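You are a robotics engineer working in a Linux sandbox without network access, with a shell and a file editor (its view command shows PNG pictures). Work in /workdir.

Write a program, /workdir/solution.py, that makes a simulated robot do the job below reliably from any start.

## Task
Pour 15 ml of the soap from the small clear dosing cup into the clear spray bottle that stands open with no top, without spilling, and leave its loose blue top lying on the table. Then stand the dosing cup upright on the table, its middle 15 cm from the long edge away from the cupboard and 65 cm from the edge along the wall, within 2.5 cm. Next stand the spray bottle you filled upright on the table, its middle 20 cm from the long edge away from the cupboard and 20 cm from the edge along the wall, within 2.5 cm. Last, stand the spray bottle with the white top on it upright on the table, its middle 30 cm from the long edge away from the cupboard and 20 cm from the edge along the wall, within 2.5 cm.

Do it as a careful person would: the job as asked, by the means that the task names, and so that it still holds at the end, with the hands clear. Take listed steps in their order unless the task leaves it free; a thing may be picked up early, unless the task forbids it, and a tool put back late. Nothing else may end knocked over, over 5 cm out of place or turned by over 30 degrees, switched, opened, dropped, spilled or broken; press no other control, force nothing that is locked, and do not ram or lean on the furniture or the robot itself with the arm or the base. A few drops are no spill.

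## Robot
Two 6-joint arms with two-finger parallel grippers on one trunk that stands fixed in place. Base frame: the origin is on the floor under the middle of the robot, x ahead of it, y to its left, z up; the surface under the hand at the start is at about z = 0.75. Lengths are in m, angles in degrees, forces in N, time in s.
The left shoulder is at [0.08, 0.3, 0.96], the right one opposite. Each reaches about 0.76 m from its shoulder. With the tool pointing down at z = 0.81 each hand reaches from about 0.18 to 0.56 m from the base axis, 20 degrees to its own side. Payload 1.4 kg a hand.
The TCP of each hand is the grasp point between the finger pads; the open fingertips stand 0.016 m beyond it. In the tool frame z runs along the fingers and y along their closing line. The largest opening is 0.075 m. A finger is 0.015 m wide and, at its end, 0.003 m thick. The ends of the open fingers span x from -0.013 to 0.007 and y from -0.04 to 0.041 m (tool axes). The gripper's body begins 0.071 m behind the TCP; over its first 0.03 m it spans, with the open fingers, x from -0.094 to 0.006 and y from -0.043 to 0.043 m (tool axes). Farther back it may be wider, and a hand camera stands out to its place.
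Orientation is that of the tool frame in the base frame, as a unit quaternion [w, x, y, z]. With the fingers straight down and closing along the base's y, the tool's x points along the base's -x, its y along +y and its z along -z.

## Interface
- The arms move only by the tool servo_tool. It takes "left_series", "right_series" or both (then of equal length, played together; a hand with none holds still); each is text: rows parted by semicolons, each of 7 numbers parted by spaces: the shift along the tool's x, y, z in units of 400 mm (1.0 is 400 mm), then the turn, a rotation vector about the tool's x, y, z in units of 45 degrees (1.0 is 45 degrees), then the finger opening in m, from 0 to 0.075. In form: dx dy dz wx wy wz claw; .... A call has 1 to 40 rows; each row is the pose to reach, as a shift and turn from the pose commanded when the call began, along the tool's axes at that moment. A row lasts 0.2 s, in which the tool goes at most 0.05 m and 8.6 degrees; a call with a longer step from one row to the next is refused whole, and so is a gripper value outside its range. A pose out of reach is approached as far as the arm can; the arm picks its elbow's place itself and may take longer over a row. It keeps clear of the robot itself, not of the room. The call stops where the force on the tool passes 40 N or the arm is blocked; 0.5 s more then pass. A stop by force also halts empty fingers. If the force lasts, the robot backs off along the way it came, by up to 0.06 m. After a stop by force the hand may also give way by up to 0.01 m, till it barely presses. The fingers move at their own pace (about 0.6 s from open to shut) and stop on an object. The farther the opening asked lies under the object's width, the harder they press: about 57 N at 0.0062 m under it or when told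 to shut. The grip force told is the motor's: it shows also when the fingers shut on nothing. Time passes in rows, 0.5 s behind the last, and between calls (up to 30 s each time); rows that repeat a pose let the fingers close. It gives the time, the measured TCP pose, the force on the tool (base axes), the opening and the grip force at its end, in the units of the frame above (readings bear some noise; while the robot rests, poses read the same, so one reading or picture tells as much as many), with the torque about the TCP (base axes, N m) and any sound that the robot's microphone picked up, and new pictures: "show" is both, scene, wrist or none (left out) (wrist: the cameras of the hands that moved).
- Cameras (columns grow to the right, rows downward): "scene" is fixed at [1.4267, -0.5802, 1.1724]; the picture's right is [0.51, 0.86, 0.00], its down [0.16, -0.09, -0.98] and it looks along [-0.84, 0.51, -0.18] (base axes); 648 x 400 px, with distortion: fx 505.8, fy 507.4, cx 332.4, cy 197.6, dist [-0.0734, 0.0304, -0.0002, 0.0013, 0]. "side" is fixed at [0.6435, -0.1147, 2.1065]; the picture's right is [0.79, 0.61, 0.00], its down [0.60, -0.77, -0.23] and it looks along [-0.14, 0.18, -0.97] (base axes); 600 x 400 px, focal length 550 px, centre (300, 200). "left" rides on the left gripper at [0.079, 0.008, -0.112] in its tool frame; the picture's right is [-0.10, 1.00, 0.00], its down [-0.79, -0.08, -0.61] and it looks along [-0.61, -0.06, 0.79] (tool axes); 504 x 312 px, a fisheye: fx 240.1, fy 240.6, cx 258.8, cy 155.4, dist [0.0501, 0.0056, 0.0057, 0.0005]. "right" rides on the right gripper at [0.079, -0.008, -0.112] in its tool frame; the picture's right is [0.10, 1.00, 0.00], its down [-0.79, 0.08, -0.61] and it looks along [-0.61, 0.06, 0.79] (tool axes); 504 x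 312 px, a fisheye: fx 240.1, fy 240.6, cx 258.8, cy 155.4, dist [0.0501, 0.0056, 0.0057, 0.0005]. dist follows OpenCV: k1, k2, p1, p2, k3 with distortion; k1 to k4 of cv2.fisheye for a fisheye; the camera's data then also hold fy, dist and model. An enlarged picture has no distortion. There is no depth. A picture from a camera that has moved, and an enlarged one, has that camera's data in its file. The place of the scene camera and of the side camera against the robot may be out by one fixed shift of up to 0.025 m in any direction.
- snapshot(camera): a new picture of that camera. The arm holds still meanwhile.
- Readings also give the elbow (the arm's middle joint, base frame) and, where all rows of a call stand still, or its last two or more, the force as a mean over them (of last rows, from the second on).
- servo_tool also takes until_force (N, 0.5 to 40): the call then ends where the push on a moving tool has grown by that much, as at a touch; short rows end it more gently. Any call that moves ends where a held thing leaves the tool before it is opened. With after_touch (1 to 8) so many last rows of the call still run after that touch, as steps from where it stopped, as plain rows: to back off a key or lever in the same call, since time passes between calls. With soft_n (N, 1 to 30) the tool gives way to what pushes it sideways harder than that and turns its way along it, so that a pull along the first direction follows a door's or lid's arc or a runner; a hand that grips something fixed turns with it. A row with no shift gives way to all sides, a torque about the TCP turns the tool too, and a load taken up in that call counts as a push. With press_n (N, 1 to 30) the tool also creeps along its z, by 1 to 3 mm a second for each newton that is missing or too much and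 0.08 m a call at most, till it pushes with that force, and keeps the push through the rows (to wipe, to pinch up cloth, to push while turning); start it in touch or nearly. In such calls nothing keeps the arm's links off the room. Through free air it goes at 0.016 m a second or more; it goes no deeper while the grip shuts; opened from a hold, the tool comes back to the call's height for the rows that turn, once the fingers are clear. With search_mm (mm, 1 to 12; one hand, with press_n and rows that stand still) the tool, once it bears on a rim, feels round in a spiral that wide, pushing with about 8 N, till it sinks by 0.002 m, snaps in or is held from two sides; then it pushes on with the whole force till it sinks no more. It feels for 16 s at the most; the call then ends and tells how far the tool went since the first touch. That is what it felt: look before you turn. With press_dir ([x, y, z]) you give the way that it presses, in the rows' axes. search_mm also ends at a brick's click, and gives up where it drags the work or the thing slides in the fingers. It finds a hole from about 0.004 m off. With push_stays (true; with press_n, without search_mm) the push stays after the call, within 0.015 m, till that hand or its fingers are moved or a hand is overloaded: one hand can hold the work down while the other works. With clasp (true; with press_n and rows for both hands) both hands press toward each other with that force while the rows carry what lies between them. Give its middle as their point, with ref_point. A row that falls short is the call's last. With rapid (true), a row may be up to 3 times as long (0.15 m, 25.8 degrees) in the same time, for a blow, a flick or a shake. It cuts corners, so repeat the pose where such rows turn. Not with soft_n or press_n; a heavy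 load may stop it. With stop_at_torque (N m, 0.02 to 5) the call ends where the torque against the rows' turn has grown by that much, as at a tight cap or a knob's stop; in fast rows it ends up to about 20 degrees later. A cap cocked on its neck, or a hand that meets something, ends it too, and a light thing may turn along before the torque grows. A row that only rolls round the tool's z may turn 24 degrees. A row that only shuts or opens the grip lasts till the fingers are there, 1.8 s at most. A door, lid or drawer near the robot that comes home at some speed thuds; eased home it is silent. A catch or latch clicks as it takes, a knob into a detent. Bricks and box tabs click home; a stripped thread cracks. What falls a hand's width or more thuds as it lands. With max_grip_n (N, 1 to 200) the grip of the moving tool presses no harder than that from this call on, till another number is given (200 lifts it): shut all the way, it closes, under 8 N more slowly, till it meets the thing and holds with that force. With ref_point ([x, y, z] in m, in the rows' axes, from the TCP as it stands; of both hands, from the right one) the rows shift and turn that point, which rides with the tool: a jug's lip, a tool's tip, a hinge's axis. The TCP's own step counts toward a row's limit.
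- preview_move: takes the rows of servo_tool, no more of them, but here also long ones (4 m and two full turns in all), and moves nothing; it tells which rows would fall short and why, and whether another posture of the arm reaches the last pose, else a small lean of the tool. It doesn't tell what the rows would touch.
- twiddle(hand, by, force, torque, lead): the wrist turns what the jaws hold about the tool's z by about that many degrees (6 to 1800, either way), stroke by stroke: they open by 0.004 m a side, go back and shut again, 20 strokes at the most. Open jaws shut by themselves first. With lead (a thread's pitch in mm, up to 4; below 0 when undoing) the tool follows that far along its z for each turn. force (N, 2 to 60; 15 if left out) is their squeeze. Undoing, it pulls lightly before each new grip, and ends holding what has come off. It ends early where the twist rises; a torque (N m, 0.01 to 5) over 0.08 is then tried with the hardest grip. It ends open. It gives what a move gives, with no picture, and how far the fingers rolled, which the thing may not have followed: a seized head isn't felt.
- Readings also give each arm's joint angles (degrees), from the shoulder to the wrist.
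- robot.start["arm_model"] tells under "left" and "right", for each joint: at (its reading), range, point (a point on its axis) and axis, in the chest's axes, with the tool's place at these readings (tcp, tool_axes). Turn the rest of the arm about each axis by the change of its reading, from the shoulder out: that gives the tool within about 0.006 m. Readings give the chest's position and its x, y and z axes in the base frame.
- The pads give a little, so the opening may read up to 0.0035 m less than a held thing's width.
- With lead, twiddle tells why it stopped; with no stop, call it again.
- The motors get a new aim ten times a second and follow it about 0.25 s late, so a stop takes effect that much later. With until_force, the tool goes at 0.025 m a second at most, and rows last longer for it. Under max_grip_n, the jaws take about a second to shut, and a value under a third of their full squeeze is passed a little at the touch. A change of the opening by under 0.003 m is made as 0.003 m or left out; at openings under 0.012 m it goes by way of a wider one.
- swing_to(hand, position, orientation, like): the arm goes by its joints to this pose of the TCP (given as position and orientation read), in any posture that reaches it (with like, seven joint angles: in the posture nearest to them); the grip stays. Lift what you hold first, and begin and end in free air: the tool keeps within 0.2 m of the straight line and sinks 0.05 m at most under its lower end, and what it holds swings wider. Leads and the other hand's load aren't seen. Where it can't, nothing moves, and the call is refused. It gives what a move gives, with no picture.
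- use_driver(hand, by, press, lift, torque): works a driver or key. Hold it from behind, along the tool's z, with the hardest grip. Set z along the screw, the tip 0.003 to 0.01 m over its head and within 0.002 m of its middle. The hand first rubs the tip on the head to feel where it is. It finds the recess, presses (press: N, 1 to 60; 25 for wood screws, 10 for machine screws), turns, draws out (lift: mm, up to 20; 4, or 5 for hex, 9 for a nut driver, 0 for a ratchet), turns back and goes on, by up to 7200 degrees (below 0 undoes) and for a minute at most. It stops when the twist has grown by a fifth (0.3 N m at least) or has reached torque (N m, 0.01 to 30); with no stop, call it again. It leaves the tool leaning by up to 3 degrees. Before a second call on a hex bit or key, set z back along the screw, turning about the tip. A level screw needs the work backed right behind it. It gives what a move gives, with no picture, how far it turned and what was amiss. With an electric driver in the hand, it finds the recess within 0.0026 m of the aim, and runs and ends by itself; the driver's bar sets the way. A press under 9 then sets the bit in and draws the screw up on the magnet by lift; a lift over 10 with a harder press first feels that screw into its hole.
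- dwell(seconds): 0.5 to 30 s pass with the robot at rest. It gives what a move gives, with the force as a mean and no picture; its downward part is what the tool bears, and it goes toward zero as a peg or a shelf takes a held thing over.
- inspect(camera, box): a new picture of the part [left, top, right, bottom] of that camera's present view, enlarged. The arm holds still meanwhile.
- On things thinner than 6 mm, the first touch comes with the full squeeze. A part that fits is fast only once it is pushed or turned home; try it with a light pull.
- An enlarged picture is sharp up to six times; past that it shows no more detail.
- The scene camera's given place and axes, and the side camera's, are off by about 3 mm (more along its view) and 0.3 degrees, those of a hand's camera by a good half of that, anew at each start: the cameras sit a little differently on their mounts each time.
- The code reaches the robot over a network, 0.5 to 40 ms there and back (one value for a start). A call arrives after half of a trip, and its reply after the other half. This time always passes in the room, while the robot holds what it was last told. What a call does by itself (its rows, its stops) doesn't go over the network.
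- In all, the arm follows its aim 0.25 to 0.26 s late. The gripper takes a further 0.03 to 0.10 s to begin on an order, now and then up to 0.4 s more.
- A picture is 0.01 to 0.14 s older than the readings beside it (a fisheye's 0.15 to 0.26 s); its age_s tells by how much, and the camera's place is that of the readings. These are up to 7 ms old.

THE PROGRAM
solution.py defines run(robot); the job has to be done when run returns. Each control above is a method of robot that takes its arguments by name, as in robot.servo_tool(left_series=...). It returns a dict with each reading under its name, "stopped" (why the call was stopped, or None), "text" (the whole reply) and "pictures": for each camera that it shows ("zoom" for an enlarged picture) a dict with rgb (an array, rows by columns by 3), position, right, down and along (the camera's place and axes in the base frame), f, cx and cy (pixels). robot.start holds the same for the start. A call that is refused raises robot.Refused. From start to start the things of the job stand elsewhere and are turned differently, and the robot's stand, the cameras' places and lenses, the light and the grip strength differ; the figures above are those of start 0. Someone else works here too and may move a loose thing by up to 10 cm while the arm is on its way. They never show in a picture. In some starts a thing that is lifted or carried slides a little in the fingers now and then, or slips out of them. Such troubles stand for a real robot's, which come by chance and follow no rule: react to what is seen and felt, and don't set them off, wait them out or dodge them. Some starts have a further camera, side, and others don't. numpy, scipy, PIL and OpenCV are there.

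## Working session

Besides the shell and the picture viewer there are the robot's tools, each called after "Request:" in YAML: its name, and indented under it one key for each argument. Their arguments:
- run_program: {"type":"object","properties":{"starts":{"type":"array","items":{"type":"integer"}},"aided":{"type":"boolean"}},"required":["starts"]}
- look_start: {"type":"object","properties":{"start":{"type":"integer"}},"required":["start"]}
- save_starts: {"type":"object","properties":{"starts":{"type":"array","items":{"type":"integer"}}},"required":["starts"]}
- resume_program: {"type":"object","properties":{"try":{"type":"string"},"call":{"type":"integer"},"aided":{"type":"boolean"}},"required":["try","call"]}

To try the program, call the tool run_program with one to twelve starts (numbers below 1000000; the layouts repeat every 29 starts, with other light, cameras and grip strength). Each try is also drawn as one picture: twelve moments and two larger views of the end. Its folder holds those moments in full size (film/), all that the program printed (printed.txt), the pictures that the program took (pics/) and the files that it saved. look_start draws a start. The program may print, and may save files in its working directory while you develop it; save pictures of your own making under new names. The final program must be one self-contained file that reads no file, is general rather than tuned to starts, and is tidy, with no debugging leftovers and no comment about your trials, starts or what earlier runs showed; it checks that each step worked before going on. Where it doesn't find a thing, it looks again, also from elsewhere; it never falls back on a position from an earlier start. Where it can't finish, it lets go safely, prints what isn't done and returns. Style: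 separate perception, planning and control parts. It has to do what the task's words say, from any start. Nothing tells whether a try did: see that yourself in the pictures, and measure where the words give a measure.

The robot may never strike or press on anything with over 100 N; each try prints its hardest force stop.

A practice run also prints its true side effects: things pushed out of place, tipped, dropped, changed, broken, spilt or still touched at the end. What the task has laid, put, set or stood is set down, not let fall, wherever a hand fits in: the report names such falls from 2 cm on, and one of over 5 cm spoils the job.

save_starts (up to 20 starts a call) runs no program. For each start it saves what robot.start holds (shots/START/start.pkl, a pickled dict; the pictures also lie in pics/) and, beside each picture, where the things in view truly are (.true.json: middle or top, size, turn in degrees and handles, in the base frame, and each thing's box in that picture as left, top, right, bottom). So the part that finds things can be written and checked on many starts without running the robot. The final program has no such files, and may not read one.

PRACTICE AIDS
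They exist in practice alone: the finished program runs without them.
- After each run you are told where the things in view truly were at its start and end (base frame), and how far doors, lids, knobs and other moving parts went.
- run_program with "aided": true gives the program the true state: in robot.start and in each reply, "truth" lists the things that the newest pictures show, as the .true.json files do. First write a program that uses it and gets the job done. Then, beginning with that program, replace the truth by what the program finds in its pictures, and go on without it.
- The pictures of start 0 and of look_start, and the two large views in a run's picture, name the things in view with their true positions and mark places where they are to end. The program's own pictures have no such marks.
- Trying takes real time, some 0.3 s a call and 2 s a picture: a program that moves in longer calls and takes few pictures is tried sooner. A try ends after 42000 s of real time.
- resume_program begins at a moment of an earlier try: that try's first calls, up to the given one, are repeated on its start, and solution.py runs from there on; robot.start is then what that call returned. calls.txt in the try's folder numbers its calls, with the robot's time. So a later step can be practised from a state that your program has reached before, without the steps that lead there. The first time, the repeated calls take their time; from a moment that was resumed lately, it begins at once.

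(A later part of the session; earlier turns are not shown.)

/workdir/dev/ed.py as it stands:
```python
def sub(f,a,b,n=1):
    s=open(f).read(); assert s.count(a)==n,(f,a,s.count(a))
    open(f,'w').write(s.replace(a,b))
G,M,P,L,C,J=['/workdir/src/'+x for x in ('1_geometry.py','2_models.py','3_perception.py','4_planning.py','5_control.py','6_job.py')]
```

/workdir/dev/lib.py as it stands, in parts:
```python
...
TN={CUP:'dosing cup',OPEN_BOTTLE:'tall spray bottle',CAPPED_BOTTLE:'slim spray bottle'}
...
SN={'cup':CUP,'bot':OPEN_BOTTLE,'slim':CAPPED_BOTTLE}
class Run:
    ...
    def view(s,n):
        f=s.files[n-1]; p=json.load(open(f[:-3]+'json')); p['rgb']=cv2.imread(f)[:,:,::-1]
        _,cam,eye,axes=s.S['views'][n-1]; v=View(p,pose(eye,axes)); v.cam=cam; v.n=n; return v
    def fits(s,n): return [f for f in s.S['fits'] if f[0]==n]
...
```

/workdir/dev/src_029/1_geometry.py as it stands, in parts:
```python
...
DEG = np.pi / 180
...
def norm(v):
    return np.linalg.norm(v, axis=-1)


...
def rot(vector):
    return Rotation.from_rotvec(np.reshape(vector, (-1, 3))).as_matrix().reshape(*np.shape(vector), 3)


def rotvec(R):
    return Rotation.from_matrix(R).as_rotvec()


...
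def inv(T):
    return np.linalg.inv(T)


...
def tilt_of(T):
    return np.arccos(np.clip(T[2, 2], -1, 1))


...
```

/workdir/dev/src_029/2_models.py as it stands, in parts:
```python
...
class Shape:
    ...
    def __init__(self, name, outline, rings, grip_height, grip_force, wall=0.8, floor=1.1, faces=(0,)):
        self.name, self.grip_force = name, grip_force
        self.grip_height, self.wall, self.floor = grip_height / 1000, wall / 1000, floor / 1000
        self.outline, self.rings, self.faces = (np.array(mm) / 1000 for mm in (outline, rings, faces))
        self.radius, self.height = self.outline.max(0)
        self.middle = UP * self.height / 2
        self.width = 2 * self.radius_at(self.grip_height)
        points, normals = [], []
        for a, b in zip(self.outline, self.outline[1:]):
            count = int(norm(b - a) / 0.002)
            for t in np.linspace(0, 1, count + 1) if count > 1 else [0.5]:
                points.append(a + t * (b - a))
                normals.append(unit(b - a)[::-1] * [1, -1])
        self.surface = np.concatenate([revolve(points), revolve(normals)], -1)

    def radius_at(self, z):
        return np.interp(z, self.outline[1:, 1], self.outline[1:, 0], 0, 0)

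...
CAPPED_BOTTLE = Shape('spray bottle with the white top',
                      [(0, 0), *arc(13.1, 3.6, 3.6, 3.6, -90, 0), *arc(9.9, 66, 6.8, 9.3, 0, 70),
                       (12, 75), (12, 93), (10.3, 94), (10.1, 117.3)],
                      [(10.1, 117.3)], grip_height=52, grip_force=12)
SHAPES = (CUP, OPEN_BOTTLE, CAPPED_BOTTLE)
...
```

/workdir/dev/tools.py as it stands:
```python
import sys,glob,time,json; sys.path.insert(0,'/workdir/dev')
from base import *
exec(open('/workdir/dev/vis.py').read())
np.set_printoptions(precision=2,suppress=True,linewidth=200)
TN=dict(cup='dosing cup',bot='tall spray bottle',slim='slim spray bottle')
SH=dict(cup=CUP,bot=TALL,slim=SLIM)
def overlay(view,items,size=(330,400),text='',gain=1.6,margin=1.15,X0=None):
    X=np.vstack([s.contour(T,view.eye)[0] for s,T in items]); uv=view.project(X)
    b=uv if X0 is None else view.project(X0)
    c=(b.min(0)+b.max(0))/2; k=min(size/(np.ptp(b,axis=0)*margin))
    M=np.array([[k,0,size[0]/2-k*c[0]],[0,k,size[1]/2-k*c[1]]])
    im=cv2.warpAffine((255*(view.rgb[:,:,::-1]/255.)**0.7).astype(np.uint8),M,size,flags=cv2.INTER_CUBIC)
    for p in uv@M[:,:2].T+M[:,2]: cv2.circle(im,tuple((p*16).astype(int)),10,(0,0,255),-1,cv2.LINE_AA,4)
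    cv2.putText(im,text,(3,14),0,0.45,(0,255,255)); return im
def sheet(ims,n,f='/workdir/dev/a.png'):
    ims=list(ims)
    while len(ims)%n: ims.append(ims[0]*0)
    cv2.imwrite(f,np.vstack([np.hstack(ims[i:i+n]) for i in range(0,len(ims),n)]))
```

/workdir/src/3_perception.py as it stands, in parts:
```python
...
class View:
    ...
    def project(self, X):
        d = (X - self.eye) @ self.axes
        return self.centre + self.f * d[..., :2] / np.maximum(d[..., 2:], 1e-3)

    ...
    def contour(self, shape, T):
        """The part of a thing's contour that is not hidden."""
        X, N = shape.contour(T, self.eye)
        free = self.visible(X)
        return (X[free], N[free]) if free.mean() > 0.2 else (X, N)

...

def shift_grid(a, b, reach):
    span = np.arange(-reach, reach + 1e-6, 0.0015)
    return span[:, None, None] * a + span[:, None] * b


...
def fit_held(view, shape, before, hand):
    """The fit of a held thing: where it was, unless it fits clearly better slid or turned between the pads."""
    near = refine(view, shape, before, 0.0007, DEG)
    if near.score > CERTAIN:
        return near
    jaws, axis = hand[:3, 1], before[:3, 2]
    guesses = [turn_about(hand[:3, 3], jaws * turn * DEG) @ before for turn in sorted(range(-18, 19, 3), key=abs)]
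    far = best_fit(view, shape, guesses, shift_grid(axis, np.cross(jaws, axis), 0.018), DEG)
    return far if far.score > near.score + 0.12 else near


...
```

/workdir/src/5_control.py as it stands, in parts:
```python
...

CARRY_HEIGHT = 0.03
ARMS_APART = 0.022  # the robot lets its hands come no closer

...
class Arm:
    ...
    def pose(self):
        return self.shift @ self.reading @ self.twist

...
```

```bash
cd /workdir/dev && python3 - <<'E'
from lib import *
r=Run('030_start347')
for name,kw,x in r.S['calls']:
    if 182<x['time']<210: print(x['time'],x['left_position'],x['left_gripper_width'],x['left_finger_force'],[ (t['centre'],t['tilt'],t['foot_top_z']) for t in x.get('truth',[]) if t['name'].startswith('slim')], [l for l in x['text'].split('\n') if 'ound' in l or 'hear' in l])
ims=[]
for n in (172,173,174,175,176,177,178,179):
    v=r.view(n); F=r.fits(n)[0]; a=np.ascontiguousarray((255*(v.rgb[:,:,::-1]/255.)**.7).astype(np.uint8))
    for T,c in ((F[3],(0,255,0)),(F[6],(0,0,255))):
        for p in v.project(CAPPED_BOTTLE.contour(T,v.eye)[0]): cv2.circle(a,(int(p[0]),int(p[1])),1,c,-1)
    ims.append(cv2.resize(a,(400,440)))
sheet(ims,4)
E
grep -h "SLIPPED" -B2 ../runs/030_start347/trace.txt | head -7 | sed 's/  */ /g'
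```

```text
182.1 [0.4978, 0.1161, 0.8029] 0.0599 0.0 [([0.5, 0.12, 0.795], 0, [0.75, 0.84])] []
185.2 [0.4973, 0.1168, 0.8017] 0.0315 7.7 [([0.5, 0.119, 0.795], 0, [0.75, 0.841])] []
186.9 [0.4957, 0.1177, 0.8288] 0.0315 8.2 [([0.498, 0.12, 0.822], 1, [0.776, 0.867])] []
190.9 [0.5407, 0.2398, 0.8303] 0.0315 8.5 [([0.542, 0.238, 0.796], 3, [0.75, 0.843])] []
193.4 [0.5537, 0.2414, 0.8277] 0.0317 8.6 [([0.551, 0.24, 0.797], 13, [0.749, 0.846])] []
195.3 [0.5551, 0.2401, 0.8273] 0.0317 8.1 [([0.553, 0.24, 0.797], 15, [0.748, 0.846])] []
196.6 [0.5551, 0.2401, 0.8273] 0.0317 8.2 [([0.553, 0.24, 0.797], 15, [0.748, 0.846])] []
197.5 [0.5551, 0.2401, 0.8273] 0.0317 8.7 [([0.553, 0.24, 0.797], 15, [0.748, 0.846])] []
202.9 [0.555, 0.236, 0.8241] 0.0317 9.4 [([0.546, 0.235, 0.796], 32, [0.748, 0.844])] []
205.7 [0.5438, 0.2451, 0.7728] 0.0317 8.7 [([0.529, 0.252, 0.767], 92, [0.745, 0.788])] []
207.3 [0.5571, 0.2492, 0.7811] 0.0317 9.2 [([0.542, 0.257, 0.773], 90, [0.752, 0.794])] []
208.6 [0.5572, 0.2491, 0.7813] 0.0317 7.9 [([0.542, 0.257, 0.773], 90, [0.752, 0.794])] []
209.5 [0.5572, 0.2491, 0.7813] 0.0317 8.7 [([0.542, 0.257, 0.773], 90, [0.752, 0.794])] []
 47.2 #31 HELD cup 0.83 vis 0.69 [ 0.9 -9.2 8. ] [0.1 0.2 0. ] tilt 1.2
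 47.2 learn True [0. 0. 0.] shift [-6. 13. 2.] twist [-3.8 3. -0.5] vs truth [-2.4 22.3 4.1] tilt 1.1/0 hold [-8. -0.6 23.8] 35.1
 47.2 SLIPPED
--
 157.2 #148 HELD bot 0.62 vis 0.92 [-3.5 -1.8 -1.5] [ 0. -0.4 0. ] tilt 0.7
 157.2 learn True [0.3 0.2 0.1] shift [-7. 18. -2.] twist [-3. -1.1 0.8] vs truth [-8.2 22.3 -0.3] tilt 0.1/1 hold [ 3.1 4. 58.8] 41.3
 157.2 SLIPPED
```

View /workdir/dev/a.png

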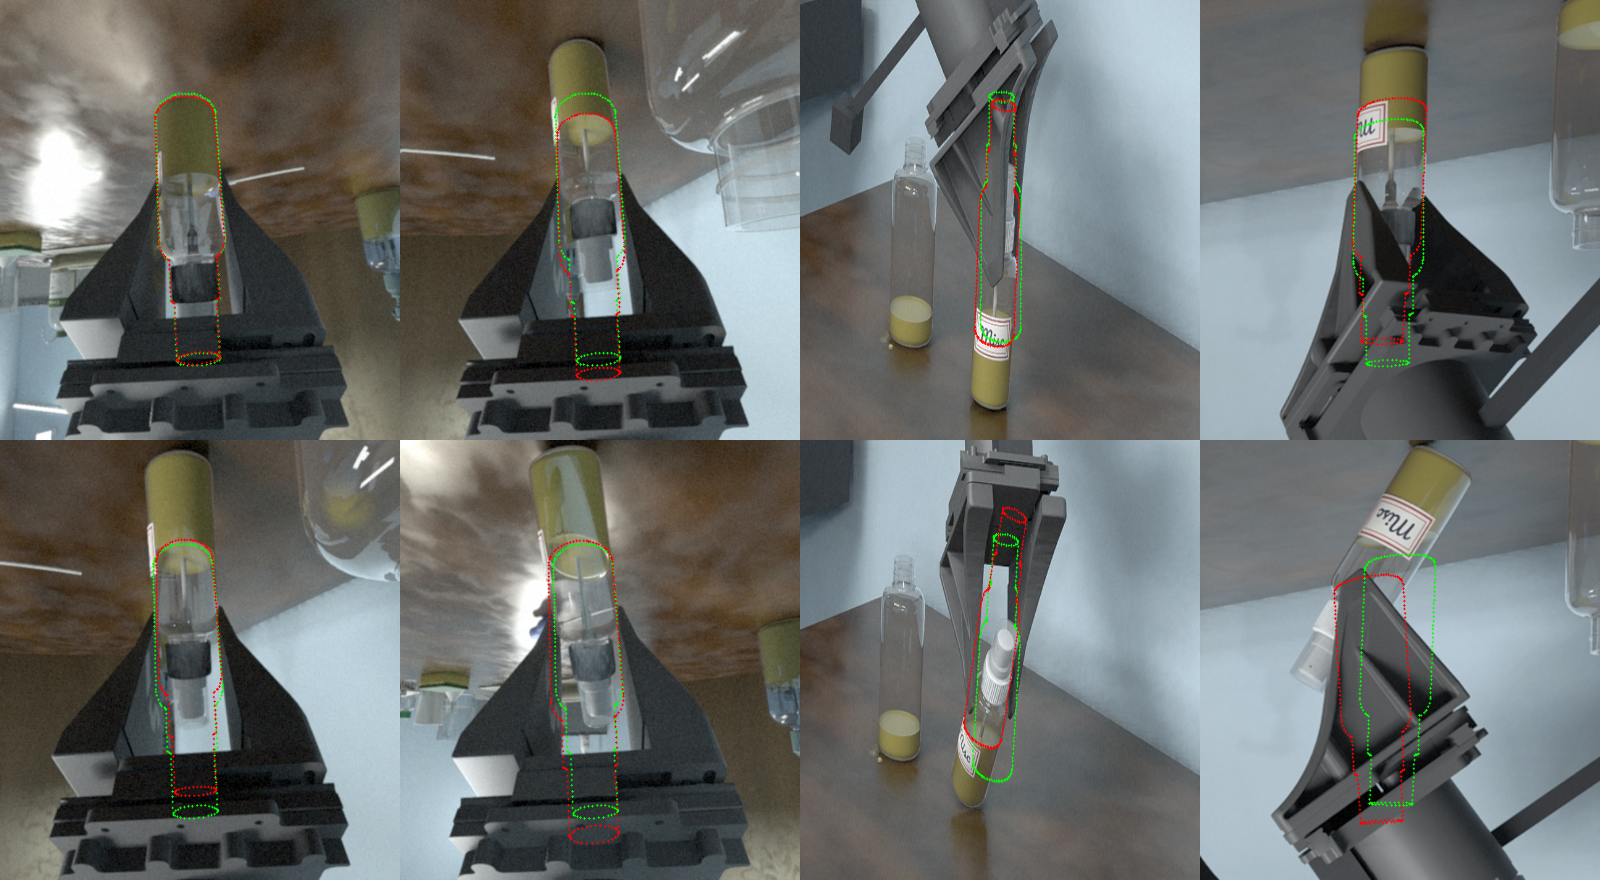

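```bash
cd /workdir/dev; python3 - <<'E'
from ed import *
sub(M,"grip_height=52, grip_force=12)","grip_height=46, grip_force=12)")
sub(M,'''        self.width = 2 * self.radius_at(self.grip_height)
''','''        self.width = 2 * self.radius_at(self.grip_height)
        self.longest_slide = min(self.height - self.grip_height, 0.045)
''')
sub(P,'''def shift_grid(a, b, reach):
    span = np.arange(-reach, reach + 1e-6, 0.0015)
    return span[:, None, None] * a + span[:, None] * b
''','''def shift_grid(a, b, reach, farther=0):
    """Shifts within reach along a and b; along a they may go farther."""
    along_a, along_b = (np.arange(-reach, end + 1e-6, 0.0015) for end in (max(reach, farther), reach))
    return along_a[:, None, None] * a + along_b[:, None] * b
''')
sub(P,"shift_grid(axis, np.cross(jaws, axis), 0.018), DEG)","shift_grid(-axis, np.cross(jaws, axis), 0.018, shape.longest_slide), DEG)")
sub(C,"CARRY_HEIGHT = 0.03\n","CARRY_HEIGHT = 0.025\n")
E
cat > t_held.py <<'E'
"""refit the recorded in-hand fits of the bottles"""
from lib import *
n=0
for d in sorted(sum([glob.glob('/workdir/runs/%s*'%a) for a in sys.argv[1:]],[])):
    r=Run(d.split('/')[-1]); sc={}
    for f in r.S['fits']:
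        if not(f[4]==.02 and f[5]==DEG) or f[2]=='cup': continue
        s=-1 if f[1]=='left' else 1
        m=rot(rotvec(np.column_stack([[s*.1,1,0],[-.79,s*.08,-.61],[-.61,s*.06,.79]])))
        hand=pose(f[8],f[9])@inv(pose([.079,-s*.008,-.112],m))
        v=r.view(f[0]); v.eye,v.axes,v.blinds=f[8],f[9],f[10]; F=fit_held(v,SN[f[2]],f[3],hand); n+=1; sc.setdefault(f[2],[]).append(round(float(F.score),2))
        if norm(F.pose[:3,3]-f[6][:3,3])>.003:
            print(d[-12:],f[0],f[1],f[2],'old %.2f'%f[7],np.round((f[6]-f[3])[:3,3]*1e3),'new %.2f'%F.score,np.round((F.pose-f[3])[:3,3]*1e3),'tilt %.0f'%(tilt_of(F.pose)/DEG),f[11][TN[SN[f[2]]]]['tilt'],flush=True)
print(n,'fits')
E
(python3 t_held.py 029 027_start30 > /tmp/l.txt &  python3 t_held.py 030 027_start32 > /tmp/r.txt; wait); cat /tmp/l.txt /tmp/r.txt
```

```text
029_start333 136 left bot old 0.64 [ 6. -1. -7.] new 0.64 [  7.  -1. -21.] tilt 6 2
029_start339 165 left slim old 0.64 [-14.   3. -19.] new 0.79 [ -3.   1. -24.] tilt 15 15
029_start339 166 left slim old 0.73 [11. -2. -5.] new 0.73 [ 15.  -3. -10.] tilt 6 20
126 fits
030_start347 176 left slim old 0.53 [ 6.  3. -6.] new 0.73 [-21. -10. -33.] tilt 12 15
163 fits
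```

```bash
cd /workdir; ls; ls dev runs | head -100; wc -l src/*
```

```text
dev
pics
runs
shots
solution.py
src
start0
dev:
a.png
base.py
build.sh
e1.py
e2.py
e3.py
e4.py
e5.py
e6.py
e7.py
ed.py
exp.py
fake.py
fits.pkl
lib.py
m_left.png
m_right.png
m_scene.png
m_side.png
mk8.py
show.py
sol_023.py
src_013
src_021
src_023
src_027
src_029
src_old
sum.py
t.py
t2.py
t8.py
t_arms.py
t_bot.py
t_cal.py
t_dep.py
t_drift.py
t_edge.py
t_fin.py
t_fit.py
t_held.py
t_hold.py
t_l2.py
t_lag.py
t_lvl.py
t_marks.py
t_mouth.py
t_plan.py
t_post.py
t_pour.py
t_pour2.py
t_reg.py
t_sc.py
t_sl.py
t_soap.py
t_st.py
t_st2.py
t_survey.py
t_tab.py
t_tint.py
tools.py
trace.py
vis.py

runs:
003_start1
004_start1
005_start16
006_start12
006_start24
006_start3
006_start35
006_start4
006_start8
007_start24
008_start24
009_start24
010_start16
011_start16
011_start24
011_start3
012_start0
012_start15
012_start16
012_start21
012_start5
012_start9
013_start0
013_start15
013_start16
013_start20
013_start5
013_start9
015_start102
015_start131
015_start15
015_start160
015_start189
015_start247
  116 src/1_geometry.py
  174 src/2_models.py
  476 src/3_perception.py
  239 src/4_planning.py
  388 src/5_control.py
   95 src/6_job.py
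 1488 total
```

```bash
cd /workdir; cat src/1_geometry.py src/2_models.py
```

```text
"""Dose 15 ml of soap into the open spray bottle, then stand the cup and both bottles at their places.

Things are found by fitting their outlines to enlarged pictures. All places are given in the room
frame, which is the base frame as the fixed cameras see it; each arm learns from the pictures how its
readings relate to that frame. Lengths are in m, angles in radians and amounts in ml.
"""
import copy
import itertools
from collections import namedtuple

import cv2
import numpy as np
from scipy.spatial.distance import cdist
from scipy.spatial.transform import Rotation

DEG = np.pi / 180
UP = np.array([0.0, 0.0, 1.0])
TABLE_Z = 0.75


class Trouble(Exception):
    """A step did not work out, but may be tried again."""


# ---------------------------------------------------------------------------------------------------
# Geometry: poses are 4 x 4 matrices, alone or in stacks
# ---------------------------------------------------------------------------------------------------

def norm(v):
    return np.linalg.norm(v, axis=-1)


def unit(v):
    return v / (norm(v)[..., None] + 1e-12)


def rot(vector):
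    return Rotation.from_rotvec(np.reshape(vector, (-1, 3))).as_matrix().reshape(*np.shape(vector), 3)


def rotvec(R):
    return Rotation.from_matrix(R).as_rotvec()


def pose(place, R=np.eye(3)):
    T = np.zeros(np.broadcast_shapes(np.shape(place)[:-1], R.shape[:-2]) + (4, 4))
    T[..., :3, :3], T[..., :3, 3], T[..., 3, 3] = R, place, 1
    return T


def inv(T):
    return np.linalg.inv(T)


def apply(T, X):
    """Carry one point or an array of points by each pose."""
    X = np.asarray(X, float)
    moved = X @ np.swapaxes(T[..., :3, :3], -1, -2)
    return moved + (T[..., :3, 3] if X.ndim == 1 else T[..., None, :3, 3])


def turn_about(point, vector):
    R = rot(vector)
    return pose(point - R @ point, R)


def angle_about(axis, a, b):
    return np.arctan2(np.cross(a, b) @ axis, (a * b).sum(-1) - (a @ axis) * (b @ axis))


def direction(heading):
    return np.array([np.cos(heading), np.sin(heading), 0.0])


def heading_of(v):
    return np.arctan2(v[1], v[0])


def tilt_of(T):
    return np.arccos(np.clip(T[2, 2], -1, 1))


def table_grid(xs, ys):
    return np.stack(np.broadcast_arrays(xs[:, None], ys, TABLE_Z), -1)


def raised(T, level):
    return pose(UP * max(level - T[2, 3], 0)) @ T


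def scatter(shift, turn):
    """The covariance of a small motion: a shift and a turn, each alike in all directions."""
    return np.diag(np.repeat([shift, turn], 3) ** 2)


def align(A, B):
    """The motion with the least turn that lays a round thing's foot and axis at A onto those at B."""
    a, b = A[:3, 2], B[:3, 2]
    turn = unit(np.cross(a, b)) * np.arccos(np.clip(a @ b, -1, 1))
    return pose(B[:3, 3] - A[:3, 3]) @ turn_about(A[:3, 3], turn)


def between(A, B, step, turn, eased=False):
    """Poses on the straight way from A (left out) to B, no further apart than step and turn."""
    shift, vector = B[:3, 3] - A[:3, 3], rotvec(B[:3, :3] @ A[:3, :3].T)
    count = max(norm(shift) / step, norm(vector) / turn, 1e-6) * (np.pi / 2 if eased else 1)
    share = np.linspace(0, 1, int(np.ceil(count)) + 1)[1:, None]
    if eased:
        share = (1 - np.cos(np.pi * share)) / 2
    return pose(A[:3, 3] + share * shift, rot(share * vector) @ A[:3, :3])


def through(waypoints, step, turn, eased=False):
    return np.concatenate([between(A, B, step, turn, eased) for A, B in zip(waypoints, waypoints[1:])])


# ---------------------------------------------------------------------------------------------------
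# Models of the things and of the robot
# ---------------------------------------------------------------------------------------------------

def revolve(profile):
    """Circles of 60 points about the z axis, one for each (radius, height)."""
    r, z = np.transpose(profile)[:, :, None]
    a = np.linspace(0, 2 * np.pi, 60, endpoint=False)
    return np.stack([r * np.cos(a), r * np.sin(a), z + 0 * a], -1)


def arc(r, z, wide, high, start, stop):
    a = np.linspace(start, stop, 7) * DEG
    return list(zip(r + wide * np.cos(a), z + high * np.sin(a)))


class Shape:
    """A round vessel, given in mm: its outline, the circles that show as edges, and how it is held.

    A thick clear wall shows an edge at each of its faces, which lie so far outside the outline.
    """

    def __init__(self, name, outline, rings, grip_height, grip_force, wall=0.8, floor=1.1, faces=(0,)):
        self.name, self.grip_force = name, grip_force
        self.grip_height, self.wall, self.floor = grip_height / 1000, wall / 1000, floor / 1000
        self.outline, self.rings, self.faces = (np.array(mm) / 1000 for mm in (outline, rings, faces))
        self.radius, self.height = self.outline.max(0)
        self.middle = UP * self.height / 2
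        self.width = 2 * self.radius_at(self.grip_height)
        self.longest_slide = min(self.height - self.grip_height, 0.045)
        points, normals = [], []
        for a, b in zip(self.outline, self.outline[1:]):
            count = int(norm(b - a) / 0.002)
            for t in np.linspace(0, 1, count + 1) if count > 1 else [0.5]:
                points.append(a + t * (b - a))
                normals.append(unit(b - a)[::-1] * [1, -1])
        self.surface = np.concatenate([revolve(points), revolve(normals)], -1)

    def radius_at(self, z):
        return np.interp(z, self.outline[1:, 1], self.outline[1:, 0], 0, 0)

    def bore_at(self, z):
        return self.radius_at(np.maximum(z, self.floor)) - self.wall

    def volume_at(self, level):
        z = np.linspace(self.floor, max(level, self.floor), 200)
        return 1e6 * np.pi * np.mean(self.bore_at(z) ** 2) * np.ptp(z)

    def hull(self, T, margin):
        """Points round the thing at T, a margin away from it."""
        r = self.radius + margin
        return apply(T, revolve([(r, -margin), (r, self.height + margin)])[:, ::5].reshape(-1, 3))

    def spheres(self, T):
        """Spheres (x, y, z, radius) that stand in for the thing at T."""
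        z = np.linspace(0.018, self.height - 0.7 * self.radius_at(self.height), 9)
        return np.column_stack([apply(T, UP * z[:, None]), self.radius_at(z) + 0.001])

    def contour(self, T, eye):
        """Points on the edges that the thing at T shows to the eye, and the edges' normals."""
        eye = apply(inv(T), eye)
        surface = self.surface
        facing = (surface[..., 3:] * (eye - surface[..., :3])).sum(-1)
        parts = []
        for a, b, fa, fb in ((surface[:-1], surface[1:], facing[:-1], facing[1:]),
                             (surface, np.roll(surface, 1, 1), facing, np.roll(facing, 1, 1))):
            i = fa * fb < 0
            parts.append(a[i] + (b[i] - a[i]) * (fa[i] / (fa[i] - fb[i]))[:, None])
        edge = np.vstack(parts)
        ahead = edge[:, None, :3] + unit(eye - edge[:, None, :3]) * np.arange(0.004, 0.06, 0.004)[:, None]
        depth = self.radius_at(ahead[..., 2]) - norm(ahead[..., :2])
        X, N = np.hsplit(edge[depth.max(1) < 0.0005], 2)
        parts = [np.hstack([X + offset * unit(N), N]) for offset in self.faces]
        rings = np.vstack([self.rings, self.outline[1]]) if eye[2] < 0 else self.rings
        for (r, _), ring in zip(rings, revolve(rings)):
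            ring = ring[::2 if r < 0.012 else 1]
            parts.append(np.hstack([ring, np.cross(np.cross(UP, ring), ring - eye)]))
        edge = np.vstack(parts)
        return apply(T, edge[:, :3]), unit(edge[:, 3:]) @ T[:3, :3].T


CUP = Shape('dosing cup', [(0, 0), (19.3, 0), (24.7, 48)], [(24.6, 48)],
            grip_height=31, grip_force=7, wall=0.55, floor=0.8)
OPEN_BOTTLE = Shape('open spray bottle',
                    [(0, 0), *arc(16.5, 3.6, 3.6, 3.6, -90, 0), *arc(10.1, 81, 10, 9.7, 0, 90), (10.1, 105.5)],
                    [(9.8, 105.5), (7.5, 105.5), (16.6, 1.1), (10.2, 91.3)],
                    grip_height=58, grip_force=12, faces=(0.2, -0.6))
CAPPED_BOTTLE = Shape('spray bottle with the white top',
                      [(0, 0), *arc(13.1, 3.6, 3.6, 3.6, -90, 0), *arc(9.9, 66, 6.8, 9.3, 0, 70),
                       (12, 75), (12, 93), (10.3, 94), (10.1, 117.3)],
                      [(10.1, 117.3)], grip_height=46, grip_force=12)
SHAPES = (CUP, OPEN_BOTTLE, CAPPED_BOTTLE)

DOSE = 15.0
MENISCUS = 0.002  # soap climbs a wall by so much
FILM = 1.2  # so much soap does not show in the level of a cup that has poured
GOALS = {CUP: (0.15, 0.65), OPEN_BOTTLE: (0.20, 0.20), CAPPED_BOTTLE: (0.30, 0.20)}  # from long edge, from wall

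MAX_OPENING = 0.075
WRIST = np.array([-0.044, 0.0, -0.166])  # in the tool frame


class ArmModel:
    """Kinematics of an arm: a swing about the vertical, three parallel joints and a wrist of two."""

    def __init__(self, start, side):
        model = start['arm_model'][side]
        chest = pose(start['chest position'], np.transpose(start['chest axes']))
        turning = norm(np.array(model['axis'])) > 0
        self.rest = np.array(model['at'])[turning] * DEG
        self.low, self.high = np.array(model['range'])[turning].T * DEG
        self.points = apply(chest, np.array(model['point'])[turning])
        self.axes = unit(np.array(model['axis'])[turning] @ chest[:3, :3].T)
        self.rest_tool = chest @ pose(model['tcp'], rot(rotvec(np.transpose(model['tool_axes']))))
        self.wrist = self.points[5] + self.axes[5] * ((self.points[4] - self.points[5]) @ self.axes[5])
        self.inward = -np.sign(self.points[0, 1])

    def turn(self, joint, angle):
        return turn_about(self.points[joint], np.multiply.outer(angle, self.axes[joint]))

    def tool(self, q):
        T = self.rest_tool
        for joint in reversed(range(6)):
            T = self.turn(joint, q[..., joint] - self.rest[joint]) @ T
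        return T

    def spheres(self, q):
        """Spheres along the links."""
        T, points = np.eye(4), []
        for joint in range(4):
            points.append(apply(T, self.points[joint]))
            T = T @ self.turn(joint, q[joint] - self.rest[joint])
        centres = np.linspace(points, [*points[1:], apply(T, self.wrist)], 8).reshape(-1, 3)
        return np.column_stack([centres, np.full(len(centres), 0.038)])

    def joints(self, T):
        """Joint angles for tool poses, with the elbow up; not a number where out of reach."""
        P, A, n = self.points, self.axes, self.axes[1]
        M = T @ inv(self.rest_tool)
        swing = angle_about(A[0], self.wrist - P[0], apply(M, self.wrist) - P[0])
        M = self.turn(0, -swing) @ M
        pointing = M[..., :3, :3] @ A[5]
        yaw = np.sign(n @ np.cross(A[4], A[5])) * (np.arcsin(np.clip(pointing @ n, -1, 1)) - np.arcsin(A[5] @ n))
        yawed = self.turn(4, yaw)[..., :3, :3]
        pitch = angle_about(n, yawed @ A[5], pointing)
        pitched = self.turn(3, pitch)[..., :3, :3]
        roll = angle_about(A[5], A[4], inv(pitched @ yawed) @ M[..., :3, :3] @ A[4])
        span = apply(M, self.wrist) - pitched @ (self.wrist - P[3]) - P[1]
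        upper, fore = P[2] - P[1], P[3] - P[2]
        bend = (norm(span) ** 2 - upper @ upper - fore @ fore) / (2 * norm(upper) * norm(fore))
        elbow = np.arccos(np.clip(bend, -1, 1)) - angle_about(n, upper, fore)
        shoulder = angle_about(n, upper + self.turn(2, elbow)[..., :3, :3] @ fore, span)
        q = self.rest + np.stack([swing, shoulder, elbow, pitch - shoulder - elbow, yaw, roll], -1)
        return np.where(np.abs(bend)[..., None] <= 1, q, np.nan)


def hand_spheres(opening):
    """Spheres in the tool frame that cover fingers, body, camera and wrist."""
    fingers = [(x, side * (opening / 2 + y), z, r) for side in (-1, 1) for x, y, z, r in (
        (0, 0.001, 0.011, 0.007), (0.001, 0.003, -0.003, 0.007), (0, 0.007, -0.018, 0.009),
        (0, 0.012, -0.035, 0.01), (0, 0.018, -0.052, 0.011), (0, 0.022, -0.07, 0.012),
        (-0.016, 0.001, -0.006, 0.006), (-0.028, 0.001, -0.021, 0.006), (-0.044, 0.002, -0.036, 0.007),
        (-0.064, 0.002, -0.05, 0.008), (-0.084, 0.002, -0.061, 0.009), (-0.014, 0.004, -0.02, 0.008),
        (-0.022, 0.006, -0.037, 0.011), (-0.042, 0.004, -0.054, 0.012), (-0.018, 0.01, -0.057, 0.012))]
    body = [(x, y, -0.086, 0.017) for x in (-0.079, -0.056, -0.032, -0.009) for y in (-0.034, -0.012, 0.012, 0.034)]
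    body += [(0.001, y, -0.076, 0.009) for y in np.linspace(-0.032, 0.032, 9)]
    camera = [(0.077, 0, -0.118, 0.022), (0.04, 0, -0.125, 0.012), (0.01, 0, -0.13, 0.012)]
    return np.array(fingers + body + camera + [(-0.044, 0, -0.12, 0.035), (*WRIST, 0.055)])


def carried(T, spheres):
    return np.column_stack([apply(T, spheres[:, :3]), spheres[:, 3]])
```

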